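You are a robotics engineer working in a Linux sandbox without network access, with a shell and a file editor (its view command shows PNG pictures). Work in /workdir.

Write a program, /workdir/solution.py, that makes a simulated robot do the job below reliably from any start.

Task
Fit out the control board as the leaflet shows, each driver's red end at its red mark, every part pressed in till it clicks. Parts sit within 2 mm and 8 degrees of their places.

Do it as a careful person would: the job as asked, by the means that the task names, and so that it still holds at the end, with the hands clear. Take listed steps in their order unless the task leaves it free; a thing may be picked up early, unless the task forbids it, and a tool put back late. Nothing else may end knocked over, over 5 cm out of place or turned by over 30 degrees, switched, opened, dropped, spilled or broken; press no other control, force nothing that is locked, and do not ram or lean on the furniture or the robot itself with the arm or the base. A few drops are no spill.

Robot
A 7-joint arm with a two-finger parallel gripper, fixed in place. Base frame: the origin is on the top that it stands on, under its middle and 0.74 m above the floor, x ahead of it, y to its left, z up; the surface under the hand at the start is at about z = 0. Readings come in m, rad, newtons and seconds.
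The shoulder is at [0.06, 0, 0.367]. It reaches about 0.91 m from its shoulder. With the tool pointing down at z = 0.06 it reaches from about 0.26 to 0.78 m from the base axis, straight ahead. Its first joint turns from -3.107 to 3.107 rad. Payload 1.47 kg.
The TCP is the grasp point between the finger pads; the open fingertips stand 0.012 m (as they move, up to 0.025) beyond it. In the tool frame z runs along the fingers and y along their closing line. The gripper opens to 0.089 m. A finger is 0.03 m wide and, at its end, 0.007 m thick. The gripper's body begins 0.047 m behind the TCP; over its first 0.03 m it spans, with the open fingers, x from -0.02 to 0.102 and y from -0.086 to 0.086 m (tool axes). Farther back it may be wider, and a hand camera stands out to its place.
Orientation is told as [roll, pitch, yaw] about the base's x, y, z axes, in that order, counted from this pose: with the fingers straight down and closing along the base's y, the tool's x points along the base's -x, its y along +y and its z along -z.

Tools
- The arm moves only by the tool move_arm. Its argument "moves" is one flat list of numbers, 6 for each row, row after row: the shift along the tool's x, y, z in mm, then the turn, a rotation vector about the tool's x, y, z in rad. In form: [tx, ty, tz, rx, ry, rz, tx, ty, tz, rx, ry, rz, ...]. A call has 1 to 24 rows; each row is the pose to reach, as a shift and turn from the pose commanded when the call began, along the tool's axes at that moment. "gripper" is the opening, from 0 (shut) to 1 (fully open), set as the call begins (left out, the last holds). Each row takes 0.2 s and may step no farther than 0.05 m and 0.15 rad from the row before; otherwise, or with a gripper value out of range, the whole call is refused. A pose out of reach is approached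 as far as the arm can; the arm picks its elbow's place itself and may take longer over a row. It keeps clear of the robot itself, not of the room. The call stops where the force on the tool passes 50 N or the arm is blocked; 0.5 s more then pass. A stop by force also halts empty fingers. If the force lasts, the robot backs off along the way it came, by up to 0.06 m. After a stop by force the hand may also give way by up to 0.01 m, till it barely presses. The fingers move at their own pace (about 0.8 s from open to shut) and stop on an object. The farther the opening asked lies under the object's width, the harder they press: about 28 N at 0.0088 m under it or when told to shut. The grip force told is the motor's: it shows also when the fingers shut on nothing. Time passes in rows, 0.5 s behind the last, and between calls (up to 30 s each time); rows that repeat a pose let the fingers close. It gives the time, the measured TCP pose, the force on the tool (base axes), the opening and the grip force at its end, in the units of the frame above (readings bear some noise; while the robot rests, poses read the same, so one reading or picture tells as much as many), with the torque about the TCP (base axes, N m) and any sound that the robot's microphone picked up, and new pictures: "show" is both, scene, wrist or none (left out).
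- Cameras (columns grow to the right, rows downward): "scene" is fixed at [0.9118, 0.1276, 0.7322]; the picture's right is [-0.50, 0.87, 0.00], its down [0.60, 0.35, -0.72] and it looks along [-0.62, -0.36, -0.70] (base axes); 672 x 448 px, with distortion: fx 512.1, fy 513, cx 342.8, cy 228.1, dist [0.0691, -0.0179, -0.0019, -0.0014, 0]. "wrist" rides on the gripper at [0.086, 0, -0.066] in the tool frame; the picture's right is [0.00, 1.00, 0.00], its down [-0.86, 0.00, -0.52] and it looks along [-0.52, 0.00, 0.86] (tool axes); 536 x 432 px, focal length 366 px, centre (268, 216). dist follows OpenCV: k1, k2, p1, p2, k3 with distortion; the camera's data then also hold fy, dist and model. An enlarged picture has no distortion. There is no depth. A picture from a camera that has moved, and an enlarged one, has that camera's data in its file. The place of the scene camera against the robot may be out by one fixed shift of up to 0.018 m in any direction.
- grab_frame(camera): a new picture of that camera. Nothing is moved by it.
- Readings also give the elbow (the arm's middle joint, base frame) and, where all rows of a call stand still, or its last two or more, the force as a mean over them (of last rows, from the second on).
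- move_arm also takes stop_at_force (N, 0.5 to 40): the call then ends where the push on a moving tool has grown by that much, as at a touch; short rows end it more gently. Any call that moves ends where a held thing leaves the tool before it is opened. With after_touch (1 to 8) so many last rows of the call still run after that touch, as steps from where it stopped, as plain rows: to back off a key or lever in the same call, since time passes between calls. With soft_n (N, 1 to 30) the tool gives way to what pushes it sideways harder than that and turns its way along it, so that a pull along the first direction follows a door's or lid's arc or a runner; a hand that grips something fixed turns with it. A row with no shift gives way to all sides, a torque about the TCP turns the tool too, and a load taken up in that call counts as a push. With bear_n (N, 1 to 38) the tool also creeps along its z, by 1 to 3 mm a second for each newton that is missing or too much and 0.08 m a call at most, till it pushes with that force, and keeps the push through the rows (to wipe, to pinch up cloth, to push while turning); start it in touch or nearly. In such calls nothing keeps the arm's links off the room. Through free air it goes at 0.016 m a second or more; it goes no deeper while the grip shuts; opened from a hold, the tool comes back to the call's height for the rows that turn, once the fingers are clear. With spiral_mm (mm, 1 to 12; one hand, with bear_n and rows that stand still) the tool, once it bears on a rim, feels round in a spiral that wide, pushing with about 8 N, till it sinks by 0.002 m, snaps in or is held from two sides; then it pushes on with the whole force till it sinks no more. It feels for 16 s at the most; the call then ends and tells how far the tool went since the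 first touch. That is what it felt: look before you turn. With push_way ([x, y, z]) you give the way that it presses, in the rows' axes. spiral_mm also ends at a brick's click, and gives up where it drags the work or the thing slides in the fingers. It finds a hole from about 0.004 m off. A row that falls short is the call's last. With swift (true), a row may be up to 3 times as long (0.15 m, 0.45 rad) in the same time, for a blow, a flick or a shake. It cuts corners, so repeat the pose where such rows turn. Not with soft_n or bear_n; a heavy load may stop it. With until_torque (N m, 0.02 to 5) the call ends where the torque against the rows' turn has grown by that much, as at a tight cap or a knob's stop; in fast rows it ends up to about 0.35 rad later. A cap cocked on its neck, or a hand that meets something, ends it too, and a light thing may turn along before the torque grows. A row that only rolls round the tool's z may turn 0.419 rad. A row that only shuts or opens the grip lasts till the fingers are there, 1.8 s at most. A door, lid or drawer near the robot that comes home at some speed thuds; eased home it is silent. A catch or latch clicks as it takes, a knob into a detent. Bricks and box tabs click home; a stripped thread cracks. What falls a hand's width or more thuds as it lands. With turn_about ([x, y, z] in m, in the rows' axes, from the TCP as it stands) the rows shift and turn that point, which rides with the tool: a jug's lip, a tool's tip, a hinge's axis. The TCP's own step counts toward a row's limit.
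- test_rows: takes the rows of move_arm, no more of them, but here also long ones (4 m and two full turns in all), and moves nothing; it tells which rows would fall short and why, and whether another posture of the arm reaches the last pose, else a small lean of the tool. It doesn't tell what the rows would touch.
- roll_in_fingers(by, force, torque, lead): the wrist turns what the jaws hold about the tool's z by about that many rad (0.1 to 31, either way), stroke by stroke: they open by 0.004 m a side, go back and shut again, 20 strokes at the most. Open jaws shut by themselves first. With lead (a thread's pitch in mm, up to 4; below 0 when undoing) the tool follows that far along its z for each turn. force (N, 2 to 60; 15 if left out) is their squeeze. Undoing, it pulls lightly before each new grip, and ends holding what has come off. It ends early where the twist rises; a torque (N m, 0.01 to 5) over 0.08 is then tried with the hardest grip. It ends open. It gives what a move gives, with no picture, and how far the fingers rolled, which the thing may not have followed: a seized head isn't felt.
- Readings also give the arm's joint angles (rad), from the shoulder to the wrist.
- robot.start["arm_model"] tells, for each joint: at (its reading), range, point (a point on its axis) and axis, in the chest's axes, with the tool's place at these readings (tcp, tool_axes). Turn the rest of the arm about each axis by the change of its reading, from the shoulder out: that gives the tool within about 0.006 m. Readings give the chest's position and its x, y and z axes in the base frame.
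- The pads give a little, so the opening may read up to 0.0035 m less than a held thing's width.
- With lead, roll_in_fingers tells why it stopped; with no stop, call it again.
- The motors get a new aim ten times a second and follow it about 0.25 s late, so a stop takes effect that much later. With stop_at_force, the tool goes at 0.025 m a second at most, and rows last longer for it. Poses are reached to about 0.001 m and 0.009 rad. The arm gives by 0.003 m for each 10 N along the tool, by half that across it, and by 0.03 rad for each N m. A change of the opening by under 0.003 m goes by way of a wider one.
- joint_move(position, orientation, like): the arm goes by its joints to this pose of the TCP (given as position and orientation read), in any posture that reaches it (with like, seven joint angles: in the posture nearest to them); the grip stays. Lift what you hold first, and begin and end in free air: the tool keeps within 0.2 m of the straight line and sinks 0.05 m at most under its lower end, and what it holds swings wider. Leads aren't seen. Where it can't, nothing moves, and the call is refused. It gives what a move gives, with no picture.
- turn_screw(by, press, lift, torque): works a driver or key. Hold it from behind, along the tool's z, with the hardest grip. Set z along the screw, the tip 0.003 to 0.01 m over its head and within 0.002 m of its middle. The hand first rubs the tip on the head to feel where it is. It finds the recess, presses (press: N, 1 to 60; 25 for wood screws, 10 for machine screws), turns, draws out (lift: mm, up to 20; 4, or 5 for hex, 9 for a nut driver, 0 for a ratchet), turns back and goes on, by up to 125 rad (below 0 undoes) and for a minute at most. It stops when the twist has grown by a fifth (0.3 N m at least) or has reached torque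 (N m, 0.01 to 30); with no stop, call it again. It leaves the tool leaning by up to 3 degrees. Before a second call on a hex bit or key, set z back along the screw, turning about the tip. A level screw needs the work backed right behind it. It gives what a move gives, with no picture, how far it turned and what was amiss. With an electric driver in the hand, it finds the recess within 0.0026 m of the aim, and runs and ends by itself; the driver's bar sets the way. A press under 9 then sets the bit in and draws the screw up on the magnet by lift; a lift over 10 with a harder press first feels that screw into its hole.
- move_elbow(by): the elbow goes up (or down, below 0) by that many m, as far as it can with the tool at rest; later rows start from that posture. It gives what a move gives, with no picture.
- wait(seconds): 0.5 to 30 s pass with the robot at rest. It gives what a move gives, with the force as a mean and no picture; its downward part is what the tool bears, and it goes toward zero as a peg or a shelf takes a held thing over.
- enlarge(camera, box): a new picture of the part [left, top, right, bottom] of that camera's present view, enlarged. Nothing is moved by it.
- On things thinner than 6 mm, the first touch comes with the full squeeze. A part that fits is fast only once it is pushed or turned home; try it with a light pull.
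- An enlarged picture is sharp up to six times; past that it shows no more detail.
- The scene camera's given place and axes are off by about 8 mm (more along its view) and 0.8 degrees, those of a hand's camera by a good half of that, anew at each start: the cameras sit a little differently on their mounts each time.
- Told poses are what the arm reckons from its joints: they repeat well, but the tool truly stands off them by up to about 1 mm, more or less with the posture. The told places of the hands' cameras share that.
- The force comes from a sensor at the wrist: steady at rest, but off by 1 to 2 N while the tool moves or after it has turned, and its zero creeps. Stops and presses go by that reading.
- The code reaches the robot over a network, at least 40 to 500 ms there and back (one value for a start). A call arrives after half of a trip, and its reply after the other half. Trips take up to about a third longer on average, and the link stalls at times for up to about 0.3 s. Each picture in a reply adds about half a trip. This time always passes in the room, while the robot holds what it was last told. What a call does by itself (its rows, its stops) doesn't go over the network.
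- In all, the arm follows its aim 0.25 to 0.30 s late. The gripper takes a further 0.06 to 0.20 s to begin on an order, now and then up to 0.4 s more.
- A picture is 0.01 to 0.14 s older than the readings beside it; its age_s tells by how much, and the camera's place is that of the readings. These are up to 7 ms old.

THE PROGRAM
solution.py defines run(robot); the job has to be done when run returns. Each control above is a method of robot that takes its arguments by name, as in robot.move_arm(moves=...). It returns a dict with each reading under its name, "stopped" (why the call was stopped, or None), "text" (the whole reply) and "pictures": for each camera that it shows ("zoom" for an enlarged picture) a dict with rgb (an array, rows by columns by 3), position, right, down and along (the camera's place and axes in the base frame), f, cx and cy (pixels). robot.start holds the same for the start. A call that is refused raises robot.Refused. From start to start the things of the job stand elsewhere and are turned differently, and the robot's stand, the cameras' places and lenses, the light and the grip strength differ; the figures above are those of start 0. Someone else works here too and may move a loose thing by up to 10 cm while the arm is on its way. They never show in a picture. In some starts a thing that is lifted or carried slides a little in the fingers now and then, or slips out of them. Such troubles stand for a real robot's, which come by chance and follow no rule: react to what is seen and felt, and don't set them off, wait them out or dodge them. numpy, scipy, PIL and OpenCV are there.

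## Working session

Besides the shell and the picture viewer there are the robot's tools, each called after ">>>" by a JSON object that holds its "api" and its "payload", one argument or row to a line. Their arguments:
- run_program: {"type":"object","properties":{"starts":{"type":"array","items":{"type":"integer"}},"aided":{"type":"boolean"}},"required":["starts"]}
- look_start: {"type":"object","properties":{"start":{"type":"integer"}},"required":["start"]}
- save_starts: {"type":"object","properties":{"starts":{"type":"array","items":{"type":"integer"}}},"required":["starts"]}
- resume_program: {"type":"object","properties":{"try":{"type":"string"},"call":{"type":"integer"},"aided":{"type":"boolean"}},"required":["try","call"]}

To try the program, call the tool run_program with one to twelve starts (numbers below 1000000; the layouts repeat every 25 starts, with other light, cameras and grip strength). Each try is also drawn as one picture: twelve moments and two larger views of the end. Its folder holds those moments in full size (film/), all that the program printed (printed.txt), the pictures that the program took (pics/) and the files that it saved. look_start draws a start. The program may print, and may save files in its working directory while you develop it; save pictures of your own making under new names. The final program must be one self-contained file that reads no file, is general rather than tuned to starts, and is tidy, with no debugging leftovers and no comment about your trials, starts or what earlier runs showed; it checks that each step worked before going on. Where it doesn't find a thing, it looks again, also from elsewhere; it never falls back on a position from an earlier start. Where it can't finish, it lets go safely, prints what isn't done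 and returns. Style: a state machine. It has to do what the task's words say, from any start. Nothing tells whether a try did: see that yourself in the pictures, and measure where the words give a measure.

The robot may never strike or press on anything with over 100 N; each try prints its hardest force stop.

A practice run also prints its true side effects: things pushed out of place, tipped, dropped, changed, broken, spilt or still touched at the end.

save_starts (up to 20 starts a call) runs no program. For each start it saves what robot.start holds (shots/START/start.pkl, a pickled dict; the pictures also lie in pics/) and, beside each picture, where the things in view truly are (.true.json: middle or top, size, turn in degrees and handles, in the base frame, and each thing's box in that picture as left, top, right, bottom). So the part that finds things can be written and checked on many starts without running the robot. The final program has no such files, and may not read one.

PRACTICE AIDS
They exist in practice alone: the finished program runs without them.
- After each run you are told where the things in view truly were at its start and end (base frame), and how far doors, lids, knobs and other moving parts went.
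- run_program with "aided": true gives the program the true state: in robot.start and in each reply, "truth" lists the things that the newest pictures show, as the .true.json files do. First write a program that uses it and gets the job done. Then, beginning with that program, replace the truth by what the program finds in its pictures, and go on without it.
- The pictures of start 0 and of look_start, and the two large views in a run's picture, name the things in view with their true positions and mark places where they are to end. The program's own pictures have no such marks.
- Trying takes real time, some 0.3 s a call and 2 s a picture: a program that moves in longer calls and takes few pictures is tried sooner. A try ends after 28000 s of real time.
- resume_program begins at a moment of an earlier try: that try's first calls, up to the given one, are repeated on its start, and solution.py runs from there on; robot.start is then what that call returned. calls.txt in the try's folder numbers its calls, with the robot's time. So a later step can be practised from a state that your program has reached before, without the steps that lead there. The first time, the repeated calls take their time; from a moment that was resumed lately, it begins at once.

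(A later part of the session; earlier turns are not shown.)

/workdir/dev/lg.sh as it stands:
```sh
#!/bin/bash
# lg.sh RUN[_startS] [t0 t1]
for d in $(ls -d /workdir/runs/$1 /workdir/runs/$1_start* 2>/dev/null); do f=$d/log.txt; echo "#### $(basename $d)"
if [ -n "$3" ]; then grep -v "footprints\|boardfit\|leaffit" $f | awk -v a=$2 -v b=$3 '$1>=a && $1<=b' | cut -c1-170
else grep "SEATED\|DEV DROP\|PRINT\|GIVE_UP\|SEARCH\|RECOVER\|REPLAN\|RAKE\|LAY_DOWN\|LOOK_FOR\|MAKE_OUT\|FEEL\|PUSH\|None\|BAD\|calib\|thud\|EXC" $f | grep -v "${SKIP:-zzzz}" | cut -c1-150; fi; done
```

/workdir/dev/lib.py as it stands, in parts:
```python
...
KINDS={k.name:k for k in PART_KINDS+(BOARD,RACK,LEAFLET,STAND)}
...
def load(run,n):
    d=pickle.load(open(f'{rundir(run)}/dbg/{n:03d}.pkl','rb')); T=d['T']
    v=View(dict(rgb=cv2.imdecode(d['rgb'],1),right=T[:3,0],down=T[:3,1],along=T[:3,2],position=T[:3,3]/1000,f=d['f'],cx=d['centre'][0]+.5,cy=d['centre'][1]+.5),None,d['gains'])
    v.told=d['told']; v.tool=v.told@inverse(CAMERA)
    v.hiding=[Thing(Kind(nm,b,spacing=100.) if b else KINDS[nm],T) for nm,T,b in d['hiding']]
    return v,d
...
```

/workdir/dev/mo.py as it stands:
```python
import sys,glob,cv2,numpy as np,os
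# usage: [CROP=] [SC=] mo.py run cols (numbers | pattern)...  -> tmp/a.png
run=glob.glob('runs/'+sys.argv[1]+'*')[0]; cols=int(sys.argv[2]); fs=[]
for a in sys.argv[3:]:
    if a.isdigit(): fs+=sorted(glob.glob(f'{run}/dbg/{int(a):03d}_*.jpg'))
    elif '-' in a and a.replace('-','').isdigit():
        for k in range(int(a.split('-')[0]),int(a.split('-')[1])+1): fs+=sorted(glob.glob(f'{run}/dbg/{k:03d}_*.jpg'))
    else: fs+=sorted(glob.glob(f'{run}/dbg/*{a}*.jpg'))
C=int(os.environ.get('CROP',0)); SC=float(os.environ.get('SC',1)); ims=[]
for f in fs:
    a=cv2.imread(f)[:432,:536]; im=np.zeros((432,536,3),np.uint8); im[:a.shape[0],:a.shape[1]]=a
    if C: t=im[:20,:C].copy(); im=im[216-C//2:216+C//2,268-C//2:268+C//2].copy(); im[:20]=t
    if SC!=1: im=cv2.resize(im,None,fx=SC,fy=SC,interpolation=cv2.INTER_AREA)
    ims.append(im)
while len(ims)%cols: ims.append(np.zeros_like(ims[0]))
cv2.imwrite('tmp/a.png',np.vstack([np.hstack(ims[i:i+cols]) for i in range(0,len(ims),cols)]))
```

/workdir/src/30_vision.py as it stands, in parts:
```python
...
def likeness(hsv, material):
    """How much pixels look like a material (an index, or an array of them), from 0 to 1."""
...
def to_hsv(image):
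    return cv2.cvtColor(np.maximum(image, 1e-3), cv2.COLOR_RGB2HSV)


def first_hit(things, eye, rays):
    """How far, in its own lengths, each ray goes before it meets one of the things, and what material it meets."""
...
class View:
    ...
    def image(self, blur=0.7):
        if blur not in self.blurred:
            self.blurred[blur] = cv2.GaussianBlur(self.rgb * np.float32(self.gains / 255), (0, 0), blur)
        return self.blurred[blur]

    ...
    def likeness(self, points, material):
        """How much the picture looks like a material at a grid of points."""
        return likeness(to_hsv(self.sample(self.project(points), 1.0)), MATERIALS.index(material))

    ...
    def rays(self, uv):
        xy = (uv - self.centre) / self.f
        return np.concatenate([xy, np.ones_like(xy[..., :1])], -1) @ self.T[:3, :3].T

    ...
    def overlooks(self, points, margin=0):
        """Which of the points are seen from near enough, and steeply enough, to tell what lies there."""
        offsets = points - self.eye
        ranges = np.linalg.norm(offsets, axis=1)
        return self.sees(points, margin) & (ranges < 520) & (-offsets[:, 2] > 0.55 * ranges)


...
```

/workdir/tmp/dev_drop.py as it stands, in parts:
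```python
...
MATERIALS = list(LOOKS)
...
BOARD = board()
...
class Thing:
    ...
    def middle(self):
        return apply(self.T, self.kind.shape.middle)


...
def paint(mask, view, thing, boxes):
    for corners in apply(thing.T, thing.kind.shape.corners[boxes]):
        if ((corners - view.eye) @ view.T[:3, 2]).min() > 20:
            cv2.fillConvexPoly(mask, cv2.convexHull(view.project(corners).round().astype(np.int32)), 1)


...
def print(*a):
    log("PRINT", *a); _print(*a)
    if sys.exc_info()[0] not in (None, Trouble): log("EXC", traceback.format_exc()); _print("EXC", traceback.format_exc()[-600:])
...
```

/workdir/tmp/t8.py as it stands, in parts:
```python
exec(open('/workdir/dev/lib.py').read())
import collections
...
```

View /workdir/tmp/a.png

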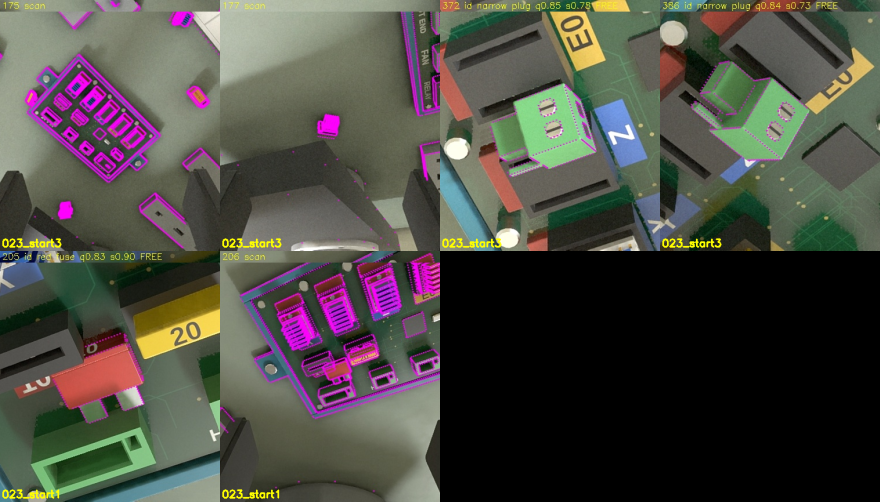

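```bash
cd /workdir; dev/lg.sh 023_start3 1160 1290 | cut -c1-120 | head -40; SC=0.75 python3 dev/mo.py 023_start3 3 351 352 354 355 357 358; cat dev/lib.py
```

```text
#### 023_start3
 1160 == BRING FAN t1376
 1160 PRINT Trouble: the part has slipped out of the fingers.
 1160 == RECOVER FAN t1376
 1160 == LOOK_FOR_IT FAN t1378
 1163 #352 scan: loose 6 racks 4 strays 13
 1163 == SEARCH FAN t1382
 1177   #353 id narrow plug mid [295.9 214.8  23.7] yaw 90 tilt 90 q 0.86 s 0.78 (free 0.86 0.78 low 13.7) FREE d 318 12
 1177 #354 scan: loose 7 racks 4 strays 13
 1177 == INSPECT FAN t1384
 1183 #355 scan: loose 6 racks 4 strays 13
 1183 == SEARCH FAN t1398
 1198   #356 id narrow plug mid [296.3 216.3  19.2] yaw 89 tilt 89 q 0.85 s 0.77 (free 0.85 0.77 low 9.2) FREE d 344 13.
 1199 #357 scan: loose 7 racks 4 strays 13
 1199 == INSPECT FAN t1400
 1204 #358 scan: loose 6 racks 4 strays 13
 1204 == SEARCH FAN t1416
 1207 #359 scan: loose 6 racks 4 strays 13
 1209 #360 scan: loose 6 racks 4 strays 13
 1211 #361 scan: loose 6 racks 4 strays 13
 1214 #362 scan: loose 6 racks 4 strays 13
 1223   #363 id STRAY axis driver mid [251.  653.8  11.7] yaw 172 tilt 30 q 0.46 s 0.29 (free 0.46 0.29 low -3.3) FREE d
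 1224 #364 scan: loose 6 racks 4 strays 13
 1227 #365 scan: loose 6 racks 4 strays 14
 1229 #366 scan: loose 6 racks 4 strays 14
 1232 #367 scan: loose 6 racks 4 strays 14
 1242   #368 id STRAY axis driver mid [243.2 657.5  11.2] yaw 8 tilt 78 q 0.50 s 0.26 (free 0.50 0.26 low -1.7) FREE d 3
 1242 #369 scan: loose 6 racks 4 strays 15
 1260   #370 id narrow plug mid [295.8 215.3  24.2] yaw 90 tilt 90 q 0.84 s 0.73 (free 0.84 0.73 low 14.2) FREE d 322 15
 1261 #371 scan: loose 7 racks 4 strays 15
 1261 == INSPECT FAN t1462
 1280   #372 id narrow plug mid [296.1 215.7  21.6] yaw 90 tilt 89 q 0.85 s 0.78 (free 0.85 0.78 low 11.6) FREE d 182 12
 1280 #373 scan: loose 7 racks 4 strays 15
 1281   plan narrow plug None 0.8s
 1281 == RAKE FAN t1480
 1281 == INSPECT FAN t1480
 1289 #374 scan: loose 6 racks 4 strays 15
 1289 == SEARCH FAN t1495
import glob,pickle,time,sys,os,json
for _f in sorted(glob.glob('/workdir/src/*.py')): exec(compile(open(_f).read(),_f,'exec'))
np.set_printoptions(precision=2,suppress=True,linewidth=170)
KINDS={k.name:k for k in PART_KINDS+(BOARD,RACK,LEAFLET,STAND)}
def rundir(r): return glob.glob('/workdir/runs/'+(r if '_' in str(r) else '%03d*'%int(r)))[0]
def load(run,n):
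    d=pickle.load(open(f'{rundir(run)}/dbg/{n:03d}.pkl','rb')); T=d['T']
    v=View(dict(rgb=cv2.imdecode(d['rgb'],1),right=T[:3,0],down=T[:3,1],along=T[:3,2],position=T[:3,3]/1000,f=d['f'],cx=d['centre'][0]+.5,cy=d['centre'][1]+.5),None,d['gains'])
    v.told=d['told']; v.tool=v.told@inverse(CAMERA)
    v.hiding=[Thing(Kind(nm,b,spacing=100.) if b else KINDS[nm],T) for nm,T,b in d['hiding']]
    return v,d
def draw(view,items,k=1,C=0,text=''):
    im=np.ascontiguousarray((255*np.clip(view.rgb*(view.gains/255),0,1)**.75).astype('u1'))
    if k!=1: im=cv2.resize(im,None,fx=k,fy=k,interpolation=cv2.INTER_CUBIC)
    for shape,T in items:
        e=Edges(shape,T,view,5000)
        for p in (view.project(apply(T,e.points))+.5)*k-.5: cv2.circle(im,tuple(int(round(v*16)) for v in p),10,(255,0,255),-1,cv2.LINE_AA,4)
    out=np.zeros((432*k,536*k,3),'u1'); im=im[:432*k,:536*k]; out[:im.shape[0],:im.shape[1]]=im
    if C: out=out[(216-C//2)*k:(216+C//2)*k,(268-C//2)*k:(268+C//2)*k].copy()
    cv2.putText(out,text,(3,14),0,0.5,(255,255,0),1); return out
def sheet(ims,cols,name='tmp/a.png',sc=1):
    ims=list(ims)
    while len(ims)%cols: ims.append(0*ims[0])
    im=np.vstack([np.hstack(ims[i:i+cols]) for i in range(0,len(ims),cols)])[:,:,::-1]
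    cv2.imwrite(name,im if sc==1 else cv2.resize(im,None,fx=sc,fy=sc,interpolation=cv2.INTER_AREA))
def fitdims(build,P0,views,Ts,reaches=(1,.7,.5,.35,.25,.25),sig=1.0,zsig=1.5,spacing=0.7,priors=None):
    """fit named dims of a boxes() builder to views, each with own pose"""
    keys=list(P0); p0=np.array([P0[k] for k in keys],float); p=p0.copy(); Ts=list(Ts); T0=list(Ts); n=len(p)
    mk=lambda p:build(type('o',(),dict(zip(keys,p))))
    for reach in reaches:
        sh=Shape(mk(p),spacing); H=np.eye(n)/sig**2; g=(p-p0)/sig**2; keep=[]
        dlo=[];dhi=[];db=[]
        for i in range(n):
            q=p.copy(); q[i]+=1e-3; B=mk(q); dlo.append((np.array([b[1] for b in B])-sh.lo)/1e-3); dhi.append((np.array([b[2] for b in B])-sh.hi)/1e-3); db.append((np.array([b[3] for b in B])-sh.bevel)/1e-3)
        dlo,dhi,db=map(np.array,(dlo,dhi,db))
        for k,v in enumerate(views):
            pr=stiffness((2,2,zsig),0.05,v.T[:3,:3]) if priors is None else priors[k]
            Ts[k]=T=fit_edges(sh,Ts[k],[v],pr,(reach,),T0[k],2000)[0]
            e=Edges(sh,T,v,2000)
            if len(e.index)<6: continue
            e.search(T,reach); r,J=e.linearised(T); b=sh.edge_box[e.index]; s=sh.share[e.index]
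            dP=dlo[:,b]*(1-s)+dhi[:,b]*s+e.rounding*db[:,b,None]
            Jd=np.einsum('pnk,nk->np',dP,J[:,:3]@T[:3,:3]); w=0.1*e.weight/(max(e.reach/4,.5)**2+r**2)
            A=(J.T*w)@J+pr; Bm=(J.T*w)@Jd; gp=(J.T*w)@r+pr@difference(T,T0[k])
            H+=(Jd.T*w)@Jd-Bm.T@np.linalg.solve(A,Bm); g+=(Jd.T*w)@r-Bm.T@np.linalg.solve(A,gp)
        p=p-np.linalg.solve(H,g)
    print({k:(round(float(a),2),round(float(s),2)) for k,a,s in zip(keys,p,np.sqrt(np.diag(np.linalg.inv(H))))})
    return Shape(mk(p),spacing),Ts
def unpack(d):
    T=d['T']
    v=View(dict(rgb=cv2.imdecode(d['rgb'],1),right=T[:3,0],down=T[:3,1],along=T[:3,2],position=T[:3,3]/1000,f=d['f'],cx=d['centre'][0]+.5,cy=d['centre'][1]+.5),None,d['gains'])
    v.told=d['told']; v.tool=v.told@inverse(CAMERA)
    v.hiding=[Thing(Kind(nm,b,spacing=100.) if b else KINDS[nm],T) for nm,T,b in d['hiding']]
    return v
def fitshared(build,P0,groups,reaches=(1.5,1,.7,.5,.35,.25,.25),sig=1.0,vs=0.2,spacing=0.7):
    """groups: [T, views]; shared pose per group, small shift per view"""
    keys=list(P0); p0=np.array([P0[k] for k in keys],float); p=p0.copy(); n=len(p); mk=lambda p:build(type('o',(),dict(zip(keys,p))))
    Ts=[g[0] for g in groups]; S=[np.zeros((len(g[1]),3)) for g in groups]; N=n+6*len(groups)+3*sum(len(s) for s in S)
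    for reach in reaches:
      for it in range(2):
        sh=Shape(mk(p),spacing); H=np.eye(N)*1e-3; g=np.zeros(N); H[:n,:n]=np.eye(n)/sig**2; g[:n]=(p-p0)/sig**2; dlo=[];dhi=[];db=[]
        for i in range(n):
            q=p.copy(); q[i]+=1e-3; B=mk(q); dlo.append((np.array([b[1] for b in B])-sh.lo)/1e-3); dhi.append((np.array([b[2] for b in B])-sh.hi)/1e-3); db.append((np.array([b[3] for b in B])-sh.bevel)/1e-3)
        dlo,dhi,db=map(np.array,(dlo,dhi,db)); o=n+6*len(groups); idx=[]
        for k,(_,views) in enumerate(groups):
            for j,v in enumerate(views):
                H[o:o+3,o:o+3]+=np.eye(3)/vs**2; g[o:o+3]+=S[k][j]/vs**2; T=shifted(Ts[k],S[k][j]); e=Edges(sh,T,v,2000); idx.append((k,j,o)); o+=3
                if len(e.index)<6: continue
                e.search(T,reach); r,J=e.linearised(T); b=sh.edge_box[e.index]; s=sh.share[e.index]
                Jd=np.einsum('pnk,nk->np',dlo[:,b]*(1-s)+dhi[:,b]*s+e.rounding*db[:,b,None],J[:,:3]@T[:3,:3]); w=0.1*e.weight/(max(e.reach/4,.5)**2+r**2)
                A=np.c_[Jd,J,J[:,:3]]; ix=np.r_[:n,n+6*k:n+6*k+6,o-3:o]; H[np.ix_(ix,ix)]+=(A.T*w)@A; g[ix]+=(A.T*w)@r
        d=-np.linalg.solve(H,g); p=p+d[:n]; Ts=[nudged(T,d[n+6*k:n+6*k+6]) for k,T in enumerate(Ts)]
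        for k,j,o in idx: S[k][j]+=d[o:o+3]
    print({k:(round(float(a),2),round(float(s),2)) for k,a,s in zip(keys,p,np.sqrt(np.diag(np.linalg.inv(H))))}); print('view shifts rms',np.concatenate(S).std(0),'lowest',[round(apply(T,sh.corners.reshape(-1,3))[:,2].min(),2) for T in Ts])
    return Shape(mk(p),spacing),Ts,S
def partgroups(name):
    return [[T,[unpack(v) for v in vs]] for f in sorted(glob.glob('/workdir/runs/018*/parts.pkl')) for k,T,vs in pickle.load(open(f,'rb')) if k==name]
```

View /workdir/tmp/a.png

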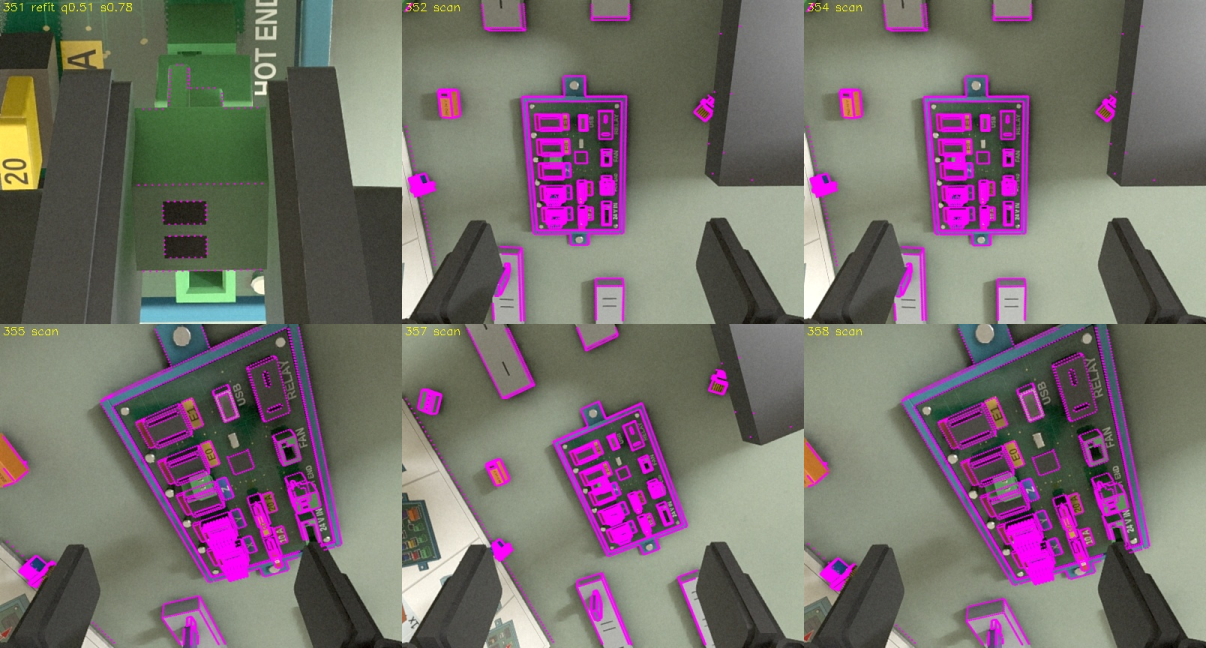

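```bash
cd /workdir; export OMP_NUM_THREADS=1 OPENBLAS_NUM_THREADS=1; sed -n 1,75p src/30_vision.py; cat > dev/pcbtest.py <<'E'
exec(open('/workdir/dev/lib.py').read())
import random
fs=[f.replace('.jpg','').rsplit('_',1)[0] for f in glob.glob('runs/02[123]_start*/dbg/*_scan.jpg')]; random.seed(1); random.shuffle(fs)
k=0
for f in ['runs/023_start3/dbg/%d'%n for n in (352,355,358)]+fs:
    v,d=load(f.split('/')[1],int(f.split('/')[-1])); things=[Thing(KINDS[a],T) for a,T in d['things'] if a not in('stray','stand','leaflet')]+[v.hiding[-1]]
    b=[t for t in things if t.kind is BOARD][0]
    if not v.overlooks(b.middle[None],60)[0]: continue
    hsv=to_hsv(v.image(0.8)); m=np.zeros((v.height,v.width),np.uint8); paint(m,v,b,[0]); y,x=np.nonzero(m); rays=v.rays(np.c_[x,y])
    dep,mat=first_hit(things,v.eye,rays); M=np.full(m.shape,-1); M[y,x]=mat
    out=[]
    for name in('pcb','green'):
        e=cv2.erode((M==MATERIALS.index(name)).astype('u1'),np.ones((3,3),'u1'))>0
        g=e&(likeness(hsv,MATERIALS.index('green'))>.5)&(hsv[...,1]*hsv[...,2]>.06)
        out.append(name+' V '+str(np.percentile(hsv[e][:,2],[5,50,95]) if e.any() else '')+' n %d greenish %d '%(e.sum(),g.sum())+(str(np.percentile(hsv[g][:,2],[25,50,90,99])) if g.any() else ''))
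    print(f[5:],'med %.2f'%np.median(hsv[m>0][:,2]),*out); k+=1
    if k>22: break
E
python3 dev/pcbtest.py
```

```text
# ----------------------------------------------------------------------------
# Vision: pictures, and fitting the shapes to them.
# ----------------------------------------------------------------------------


def ramp(x, width):
    return np.clip(0.5 + x / width, 0, 1)


def likeness(hsv, material):
    """How much pixels look like a material (an index, or an array of them), from 0 to 1."""
    hue, spread, s0, s1, v0, v1 = np.moveaxis(LOOK_TABLE[material], -1, 0)
    h, s, v = np.moveaxis(hsv, -1, 0)
    s = s + COLOURED[material] * np.clip(v - 0.85, 0, 0.17)   # glare washes colours out
    return (ramp(spread - np.abs((h - hue + 180) % 360 - 180), 8) * ramp(np.minimum(s - s0, s1 - s), 0.12)
            * ramp(v - v0, 0.06) * ramp(v1 - v, 0.12) * ramp(GREENEST[material] - s * np.cos((h - 120) * DEG), 0.06))


def to_hsv(image):
    return cv2.cvtColor(np.maximum(image, 1e-3), cv2.COLOR_RGB2HSV)


def first_hit(things, eye, rays):
    """How far, in its own lengths, each ray goes before it meets one of the things, and what material it meets."""
    depth, material, directions = np.full(len(rays), np.inf), np.zeros(len(rays), int), unit(rays)
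    for thing in things:
        shape, offset = thing.kind.shape, thing.middle - eye
        near = np.flatnonzero(offset @ offset - np.maximum(directions @ offset, 0) ** 2 < shape.radius ** 2)
        if len(near):
            hits, boxes, _ = shape.cast(apply(inverse(thing.T), eye), rays[near] @ thing.T[:3, :3])
            first = hits < depth[near]
            depth[near[first]], material[near[first]] = hits[first], shape.material[boxes[first]]
    return depth, material


class View:
    """A picture with the pose of its camera (x right, y down, z ahead)."""

    def __init__(self, picture, correction=None, gains=1.0):
        self.rgb, self.gains = picture["rgb"], gains
        self.height, self.width = self.rgb.shape[:2]
        u, _, vt = np.linalg.svd(np.column_stack([picture[k] for k in ("right", "down", "along")]))
        self.told = pose(u @ vt, 1000 * np.asarray(picture["position"]))
        self.T = self.told if correction is None else self.told @ correction
        self.f, self.centre = picture["f"], np.array([picture["cx"], picture["cy"]]) - 0.5
        self.tool = self.told @ inverse(CAMERA)
        self.hiding = []   # known things that may hide others
        self.blurred = {}

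    @property
    def eye(self):
        return self.T[:3, 3]

    def image(self, blur=0.7):
        if blur not in self.blurred:
            self.blurred[blur] = cv2.GaussianBlur(self.rgb * np.float32(self.gains / 255), (0, 0), blur)
        return self.blurred[blur]

    def sample(self, uv, blur=0.7):
        uv = uv.astype(np.float32)
        return cv2.remap(self.image(blur), uv[..., 0], uv[..., 1], cv2.INTER_LINEAR, borderMode=cv2.BORDER_REPLICATE)

    def likeness(self, points, material):
        """How much the picture looks like a material at a grid of points."""
        return likeness(to_hsv(self.sample(self.project(points), 1.0)), MATERIALS.index(material))

    def project(self, points):
        local = (points - self.eye) @ self.T[:3, :3]
        return self.centre + self.f * local[..., :2] / np.maximum(local[..., 2:], 1.0)

    def rays(self, uv):
        xy = (uv - self.centre) / self.f
        return np.concatenate([xy, np.ones_like(xy[..., :1])], -1) @ self.T[:3, :3].T

    def on_level(self, uv, z):
023_start3/dbg/352 med 0.19 pcb V [0.11 0.18 0.35] n 10379 greenish 1659 [0.17 0.19 0.24 0.5 ] green V [0.12 0.38 0.47] n 355 greenish 355 [0.2  0.38 0.46 0.53]
023_start3/dbg/355 med 0.18 pcb V [0.09 0.18 0.33] n 30461 greenish 5131 [0.15 0.19 0.24 0.49] green V [0.08 0.21 0.47] n 2216 greenish 1994 [0.17 0.27 0.45 0.55]
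023_start3/dbg/358 med 0.19 pcb V [0.1  0.19 0.35] n 32126 greenish 5304 [0.15 0.19 0.25 0.52] green V [0.1  0.24 0.5 ] n 2383 greenish 2228 [0.18 0.29 0.48 0.58]
023_start20/dbg/128 med 0.22 pcb V [0.1  0.21 0.35] n 8279 greenish 981 [0.16 0.2  0.23 0.27] green V [0.11 0.15 0.61] n 464 greenish 447 [0.13 0.15 0.52 0.65]
023_start3/dbg/360 med 0.20 pcb V [0.12 0.19 0.38] n 8985 greenish 1425 [0.17 0.2  0.24 0.52] green V [0.1  0.37 0.49] n 303 greenish 286 [0.21 0.41 0.48 0.55]
023_start1/dbg/239 med 0.22 pcb V [0.05 0.2  0.33] n 34336 greenish 9009 [0.18 0.21 0.25 0.28] green V [0.13 0.24 0.64] n 2736 greenish 2635 [0.17 0.24 0.62 0.65]
023_start20/dbg/052 med 0.21 pcb V [0.12 0.22 0.43] n 25233 greenish 5212 [0.17 0.19 0.24 0.27] green V [0.22 0.52 0.62] n 2680 greenish 2680 [0.47 0.52 0.61 0.63]
023_start1/dbg/204 med 0.24 pcb V [0.11 0.23 0.39] n 9706 greenish 77 [0.11 0.13 0.24 0.25] green V [0.12 0.17 0.68] n 543 greenish 387 [0.13 0.15 0.31 0.62]
023_start3/dbg/024 med 0.19 pcb V [0.12 0.2  0.39] n 2136 greenish 410 [0.14 0.17 0.22 0.26] green V [0.16 0.26 0.5 ] n 284 greenish 284 [0.2  0.26 0.47 0.52]
023_start20/dbg/069 med 0.25 pcb V [0.07 0.23 0.58] n 29164 greenish 4592 [0.15 0.19 0.26 0.28] green V [0.09 0.18 0.79] n 1940 greenish 1361 [0.13 0.16 0.58 0.75]
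023_start12/dbg/170 med 0.17 pcb V [0.1  0.18 0.39] n 15291 greenish 4335 [0.16 0.18 0.2  0.23] green V [0.14 0.18 0.49] n 1074 greenish 1074 [0.16 0.18 0.48 0.51]
023_start1/dbg/294 med 0.20 pcb V [0.09 0.18 0.29] n 9708 greenish 1819 [0.18 0.19 0.22 0.23] green V [0.13 0.32 0.59] n 815 greenish 796 [0.21 0.33 0.58 0.59]
023_start1/dbg/206 med 0.19 pcb V [0.07 0.17 0.34] n 38419 greenish 6151 [0.17 0.18 0.21 0.24] green V [0.11 0.19 0.67] n 2528 greenish 1822 [0.14 0.16 0.57 0.64]
021_start5/dbg/029 med 0.23 pcb V [0.17 0.24 0.45] n 7590 greenish 1139 [0.21 0.22 0.24 0.3 ] green V [0.22 0.53 0.62] n 169 greenish 169 [0.31 0.53 0.61 0.64]
023_start12/dbg/189 med 0.18 pcb V [0.08 0.17 0.4 ] n 30209 greenish 13243 [0.17 0.19 0.22 0.24] green V [0.19 0.54 0.56] n 1299 greenish 1299 [0.43 0.54 0.56 0.57]
022_start2/dbg/112 med 0.18 pcb V [0.08 0.17 0.33] n 8996 greenish 2854 [0.18 0.2  0.23 0.24] green V [0.17 0.22 0.6 ] n 75 greenish 75 [0.19 0.22 0.59 0.6 ]
021_start16/dbg/160 med 0.18 pcb V [0.08 0.21 0.5 ] n 11408 greenish 664 [0.13 0.16 0.2  0.22] green V [0.07 0.15 0.46] n 1087 greenish 786 [0.13 0.17 0.46 0.49]
022_start24/dbg/170 med 0.21 pcb V [0.12 0.21 0.41] n 4793 greenish 837 [0.17 0.2  0.23 0.25] green V [0.2  0.49 0.6 ] n 525 greenish 524 [0.34 0.49 0.59 0.61]
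023_start12/dbg/304 med 0.21 pcb V [0.11 0.2  0.45] n 22617 greenish 5851 [0.17 0.19 0.21 0.24] green V [0.27 0.51 0.68] n 3202 greenish 3200 [0.43 0.51 0.68 0.68]
023_start20/dbg/138 med 0.22 pcb V [0.07 0.26 0.95] n 11409 greenish 688 [0.12 0.15 0.21 0.25] green V [0.07 0.13 0.38] n 1635 greenish 1216 [0.12 0.15 0.24 0.5 ]
023_start3/dbg/248 med 0.18 pcb V [0.1  0.16 0.26] n 9368 greenish 1059 [0.18 0.2  0.22 0.23] green V [0.14 0.24 0.43] n 229 greenish 229 [0.18 0.24 0.4  0.51]
023_start3/dbg/380 med 0.18 pcb V [0.12 0.17 0.34] n 6520 greenish 1333 [0.17 0.19 0.24 0.47] green V [0.22 0.45 0.53] n 93 greenish 93 [0.41 0.45 0.47 0.55]
021_start9/dbg/228 med 0.23 pcb V [0.08 0.22 0.79] n 20965 greenish 869 [0.12 0.17 0.22 0.24] green V [0.08 0.17 0.32] n 2711 greenish 1815 [0.13 0.18 0.21 0.3 ]
```

```bash
cd /workdir; grep -c "== RAKE" runs/02[012]_start*/log.txt | grep -v ":0"; grep -B2 "== RAKE" runs/02[12]_start*/log.txt | cut -c1-150 | head -30; cat dev/plantest.py; cat src/40_arm.py
```

```text
runs/021_start5/log.txt:1
runs/021_start6/log.txt:1
runs/021_start7/log.txt:1
runs/021_start9/log.txt:1
runs/022_start17/log.txt:1
runs/022_start2/log.txt:2
runs/022_start20/log.txt:1
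runs/021_start5/log.txt-  699 #104 scan: loose 10 racks 4 strays 13
runs/021_start5/log.txt-  702   plan axis driver None 3.5s
runs/021_start5/log.txt:  702 == RAKE Z t527
--
runs/021_start6/log.txt-  472 #114 scan: loose 6 racks 4 strays 5
runs/021_start6/log.txt-  475   plan red fuse None 2.9s
runs/021_start6/log.txt:  475 == RAKE 10 A t522
--
runs/021_start7/log.txt-  221 #56 scan: loose 10 racks 4 strays 5
runs/021_start7/log.txt-  222   plan axis driver None 1.0s
runs/021_start7/log.txt:  222 == RAKE Z t209
--
runs/021_start9/log.txt-  916 #225 scan: loose 1 racks 4 strays 9
runs/021_start9/log.txt-  918   plan stick None 1.2s
runs/021_start9/log.txt:  918 == RAKE USB t1103
--
runs/022_start17/log.txt-  991 #165 scan: loose 6 racks 4 strays 15
runs/022_start17/log.txt-  993   plan red fuse None 2.1s
runs/022_start17/log.txt:  993 == RAKE 10 A t643
--
runs/022_start2/log.txt- 1010 #165 scan: loose 3 racks 4 strays 6
runs/022_start2/log.txt- 1011   plan wide plug None 0.9s
runs/022_start2/log.txt: 1011 == RAKE 24 V IN t747
--
runs/022_start2/log.txt- 1079 #171 scan: loose 3 racks 4 strays 8
runs/022_start2/log.txt- 1080   plan wide plug None 1.0s
runs/022_start2/log.txt: 1080 == RAKE 24 V IN t805
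--
runs/022_start20/log.txt-  642 #110 scan: loose 6 racks 4 strays 5
runs/022_start20/log.txt-  644   plan red fuse None 2.0s
exec(open('dev/lib.py').read())
import re
class R: pass
def layout(s):
    st=pickle.load(open(f'shots/{s}/start.pkl','rb')); r=R(); r.start=st
    arm=Arm(r); w=World(arm); w.unknown=0; th={}
    for f in glob.glob(f'shots/{s}/pics/*.true.json'):
        for t in json.load(open(f))['things']:
            if 'centre' in t: th[(t['name'],tuple(t['centre']))]=t
    sc=View(st['pictures']['scene'],gains=TABLE_COLOUR.mean()*255/np.median(st['pictures']['scene']['rgb'])); sc.hiding=[w.stand]
    B=find_footprints(BOARD,[sc],(60,0),700,np.arange(0,180,5)*DEG,4.0)[0][1]; nf=0
    for t in th.values():
        c=1000*np.array(t['centre']); y=t['yaw']*DEG; n=t['name']
        if 'leaflet' in n:
            w.leaflet=Thing(LEAFLET,flat_pose(*c[:2],y)@pose(None,(0,-96.5,0))@LEAFLET_LEAN)
            if (c-B[:3,3])@B[:3,1]<0: B=B@flat_pose(0,0,math.pi)
        elif n=='module rack': w.racks.append(Thing(RACK,flat_pose(*c[:2],y)))
        else:
            K={'axis driver':AXIS_DRIVER,'extruder driver':EXTRUDER_DRIVER,'bed relay':RELAY,'firmware stick':STICK,'narrow terminal plug':NARROW_PLUG,'wide terminal plug':WIDE_PLUG,'blade fuse':(RED_FUSE,YELLOW_FUSE)[nf%2]}.get(n)
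            if K is None: continue
            nf+=n=='blade fuse'
            rest=min(K.rests,key=lambda r:abs(math.acos(np.clip(r[0][2,2],-1,1))/DEG-t['tilt'])+0.1*abs((r[0][2,:3]*K.shape.middle).sum()+r[0][2,3]-c[2]))[0]
            T=flat_pose(0,0,y-heading(rest[:3,0]))@rest; m=apply(T,K.shape.middle); dz=c[2]-m[2]
            w.loose.append(Thing(K,shifted(T,[c[0]-m[0],c[1]-m[1],dz if dz>2.5 else 0])))
    w.board=Thing(BOARD,B); return w
def sl(T): return math.acos(np.clip(-T[2,2],-1,1))/DEG
if __name__=='__main__':
  t=time.time(); print([(k.name,len(grasps_of(k).cost)) for k in PART_KINDS],'%.1f'%(time.time()-t))
  for s in map(int,sys.argv[1:]):
    w=layout(s); P=Planner(w); out=[]; t=time.time()
    for so in SOCKETS:
        ps=[p for p in w.loose if p.kind is so.kind]
        if not ps: w.seated[so]=Thing(so.kind,w.seats(so)[0]); continue
        p=min(ps,key=lambda p:np.linalg.norm(p.middle-w.board.middle)); txt=''
        for n in range(6):
            r=P.plan(p,so)
            if r is None:
                t1=time.time(); k=P.rake(p)
                if k:
                    (a,b,c),j=k; d=c[:3,3]-b[:3,3]; r0=np.linalg.norm(p.middle[:2]-[60,0]); p.T=shifted(p.T,d-8*unit(d))
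                    txt+=' RAKE(r%.0f>%.0f len %.0f slant %.0f %.1fs)'%(r0,np.linalg.norm(p.middle[:2]-[60,0]),np.linalg.norm(d),sl(b),time.time()-t1); continue
            if r is None:
                g=grasps_of(p.kind); ob=w.obstacles(p); S=w.seats(so)[0]; fi=lambda x:int(np.isfinite(x).sum())
                txt+=' NONE(r=%.0f tilt %.0f room %d reach %d seatroom %d reach %d)'%(np.linalg.norm(p.middle[:2]-[60,0]),180-sl(p.T),fi(g.crowding(p.T,ob,True)),fi(P.rate(g,p.T,ob)),fi(g.crowding(S,ob,True)),fi(P.seat(g,S,ob).costs)); break
            wd,a,b,fin=r.width,r.taking,r.leaving,r.final; txt+=' w%.0f %.0f>%.0f%s'%(wd,sl(a.path()[2]),sl(b.path()[2]),'' if fin else '@z%.0f'%b.part_pose[2,3]); p.T=b.part_pose
            if fin: break
        w.loose.remove(p); p.T=w.seats(so)[0]; w.seated[so]=p; out+=[so.name+':'+txt]*(not re.fullmatch(r' w\d+ [08]>[08]| w19 5>5@z17 w19 65>23',txt))
    print(s,'%.0fs'%(time.time()-t),'B r%.0f'%np.linalg.norm(w.board.middle[:2]-[60,0]),' | '.join(out),flush=True)

# ----------------------------------------------------------------------------
# The arm.
# ----------------------------------------------------------------------------

FINGERS_DOWN = np.diag([-1.0, 1.0, -1.0])
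CAMERA_TILT = 0.544
CAMERA = pose(np.column_stack([EY, (-math.cos(CAMERA_TILT), 0, -math.sin(CAMERA_TILT)),
                               (-math.sin(CAMERA_TILT), 0, math.cos(CAMERA_TILT))]), (86.2, 0, -65.1))
WIDEST = 88.9
GIVE = 0.3   # mm that the arm yields for each N along the tool


class Kinematics:
    """Joint angles to poses and back, for many at once."""

    LEVER = 200.0   # mm that count as much as one rad
    LINK_BALLS = ((2, 4, 75.0, 1), (4, 5, 56.0, 6), (5, 7, 50.0, 2))   # from joint, to joint, radius, count

    def __init__(self, start):
        model = start["arm_model"]
        chest = pose(np.array(start["chest axes"]).T, 1000 * np.array(start["chest position"]))
        self.rest, self.limits = np.array(model["at"]), np.array(model["range"]).T + [[0.15], [-0.15]]
        self.limits[0, 3], self.limits[1, 3] = 0.62, self.limits[1, 3] + 0.05
        self.axes = unit(np.array(model["axis"]) @ chest[:3, :3].T)
        self.points = apply(chest, 1000 * np.array(model["point"]))
        self.tool = chest @ pose(np.array(model["tool_axes"]).T, 1000 * np.array(model["tcp"]))
        self.tool[:3, :3] = turn(rotvec(self.tool[:3, :3]))

    def forward(self, joints):
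        """The tool's poses, and the joints' points and axes."""
        R, t, points, axes = np.eye(3), np.zeros((len(joints), 3)), [], []
        for axis, point, angle in zip(self.axes, self.points, (joints - self.rest).T):
            K = np.cross(np.eye(3), axis)
            points.append(R @ point + t)
            R = R @ (np.eye(3) + np.sin(angle)[:, None, None] * K + (1 - np.cos(angle))[:, None, None] * (K @ K))
            t = points[-1] - R @ point
            axes.append(R @ axis)
        poses = np.tile(np.eye(4), (len(joints), 1, 1))
        poses[:, :3, :3], poses[:, :3, 3] = R, t
        return poses @ self.tool, np.stack(points, 1), np.stack(axes, 1)

    def balls(self, joints):
        """Balls that cover the elbow, the forearm and the wrist: their middles and radii."""
        points = self.forward(joints)[1]
        middles = [points[:, a - 1] + share * (points[:, b - 1] - points[:, a - 1])
                   for a, b, _, count in self.LINK_BALLS for share in np.arange(1, count + 1) / count]
        return np.stack(middles, 1), np.concatenate([[radius] * count for _, _, radius, count in self.LINK_BALLS])

    def inverse(self, goals, near=None):
        """Joint angles for the goals, with the elbow up or else near a given posture, and how
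        awkward each is (infinite if it is out of reach)."""
        joints = np.zeros((len(goals), 7))
        if near is None:
            wrist = goals[:, :3, 3] - 240 * goals[:, :3, 2] - self.points[0]
            joints[:] = (0, 0.4, 0, 1.8, 0, 0.9, 0)
            joints[:, 0] = np.arctan2(wrist[:, 1], wrist[:, 0])
            miss = rotvec(goals[:, :3, :3].transpose(0, 2, 1) @ self.forward(joints)[0][:, :3, :3])
            joints[:, 6] = wrap(-miss[:, 2])
            liked, liking = np.zeros(7), np.array([0, 0, 60, 0, 8, 0, 0])
        else:
            joints[:] = liked = near
            liking = np.full(7, 10)
        for step in range(28):
            poses, points, axes = self.forward(joints)
            miss = np.c_[goals[:, :3, 3] - poses[:, :3, 3],
                         self.LEVER * rotvec(goals[:, :3, :3] @ poses[:, :3, :3].transpose(0, 2, 1))]
            jacobian = np.concatenate([np.cross(axes, poses[:, None, :3, 3] - points), self.LEVER * axes], 2)
            beyond = joints - np.clip(joints, *self.limits)
            if near is None and step < 14:
                joints[:, 6], beyond[:, 6] = wrap(joints[:, 6]), 0
            barrier, damping = 3000.0 * (beyond != 0), 4000.0 * 0.7 ** step + 20
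            normal = jacobian @ jacobian.transpose(0, 2, 1) + np.eye(7) * (liking + barrier + damping)[:, None]
            pull = (jacobian @ miss[..., None])[..., 0] - liking * (joints - liked) - barrier * beyond
            change = np.linalg.solve(normal, pull[..., None])[..., 0]
            joints += change / np.maximum(np.abs(change).max(1, keepdims=True) / 0.5, 1)
        ease = np.linalg.svd(jacobian, compute_uv=False)[:, -1]
        awkward = np.abs(joints[:, 2]) + 0.2 * np.abs(joints[:, 4]) + 15 / np.maximum(ease, 1)
        reached = (np.linalg.norm(miss, axis=1) < 1.5) & (np.abs(beyond).max(1) < 0.05) & (ease > 10)
        return joints, np.where(reached, awkward, np.inf)


class Trouble(Exception):
    """A step did not work."""


class Arm:
    """The robot's controls, in this program's units."""

    def __init__(self, robot):
        self.robot, self.kinematics = robot, Kinematics(robot.start)
        self.clicks = 0        # how many have been heard
        self.note(robot.start)
        self.aim = self.tool   # the commanded pose
        self.asked = WIDEST    # the commanded opening

    def note(self, reply):
        R = Rotation.from_euler("xyz", reply["orientation"]).as_matrix() @ FINGERS_DOWN
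        self.tool = pose(R, 1000 * np.array(reply["position"]))
        self.joints, self.opening = np.array(reply["joint angles"]), 1000 * reply["gripper_width"]
        self.force, self.stopped, self.text = np.array(reply["ft_force"]), reply["stopped"], reply["text"]
        self.clicks += bool(re.search(r"heard:.*(snap|click)", self.text))

    def rows(self, poses):
        local = [inverse(self.aim) @ T for T in poses]
        return [float(x) for T in local for x in np.r_[T[:3, 3], rotvec(T[:3, :3])]]

    def slide(self, *goals, step=20.0, **options):
        """Go through the goals in straight lines, step mm to a row. Tells whether it got there."""
        path = [self.aim]
        for goal in goals:
            start, twist = path[-1], difference(goal, path[-1])
            count = math.ceil(max(np.linalg.norm(twist[:3]) / step, np.linalg.norm(twist[3:]) / 0.08, 1e-3))
            path += [nudged(start, twist * (k + 1) / count) for k in range(count)]
        for first in range(1, len(path), 24):
            piece = path[first:first + 24]
            self.note(self.robot.move_arm(moves=self.rows(piece), **options))
            if self.stopped:
                self.aim = self.reached_on(path[first - 1:first + 24])
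                return False
            self.aim = piece[-1]
        if np.linalg.norm(self.aim[:3, 3] - self.tool[:3, 3]) > 3 + 1.5 * GIVE * np.linalg.norm(self.force):
            self.aim = self.tool
            return False
        return True

    def reached_on(self, path):
        """The place on a path that the tool has come to."""
        fine = [nudged(a, difference(b, a) * share) for a, b in zip(path, path[1:]) for share in np.linspace(0, 1, 11)]
        nearest = min(fine, key=lambda T: np.linalg.norm(T[:3, 3] - self.tool[:3, 3]))
        return nearest if np.linalg.norm(nearest[:3, 3] - self.tool[:3, 3]) < 2.5 else self.tool

    def swing(self, goal, joints):
        """Go by the joints. Tells whether the robot took the order."""
        angles = Rotation.from_matrix(goal[:3, :3] @ FINGERS_DOWN).as_euler("xyz")
        try:
            self.note(self.robot.joint_move(position=(goal[:3, 3] / 1000).tolist(), orientation=angles.tolist(),
                                            like=joints.tolist()))
        except self.robot.Refused:
            return False
        self.aim = self.tool if self.stopped else goal
        if self.stopped or np.linalg.norm(goal[:3, 3] - self.tool[:3, 3]) > 6:
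            raise Trouble(f"the arm did not get through ({self.stopped})")
        return True

    def grip(self, opening):
        if abs(opening - self.asked) > 0.5:
            self.asked = min(opening, WIDEST)
            self.note(self.robot.move_arm(moves=[0.0] * 18, gripper=self.asked / WIDEST))
            for _ in range(3):
                before = self.opening
                if abs(before - self.asked) < 1.0:
                    break
                self.rest()
                if abs(self.opening - before) < 0.5:
                    break

    def rest(self):
        self.note(self.robot.wait(seconds=0.5))
```

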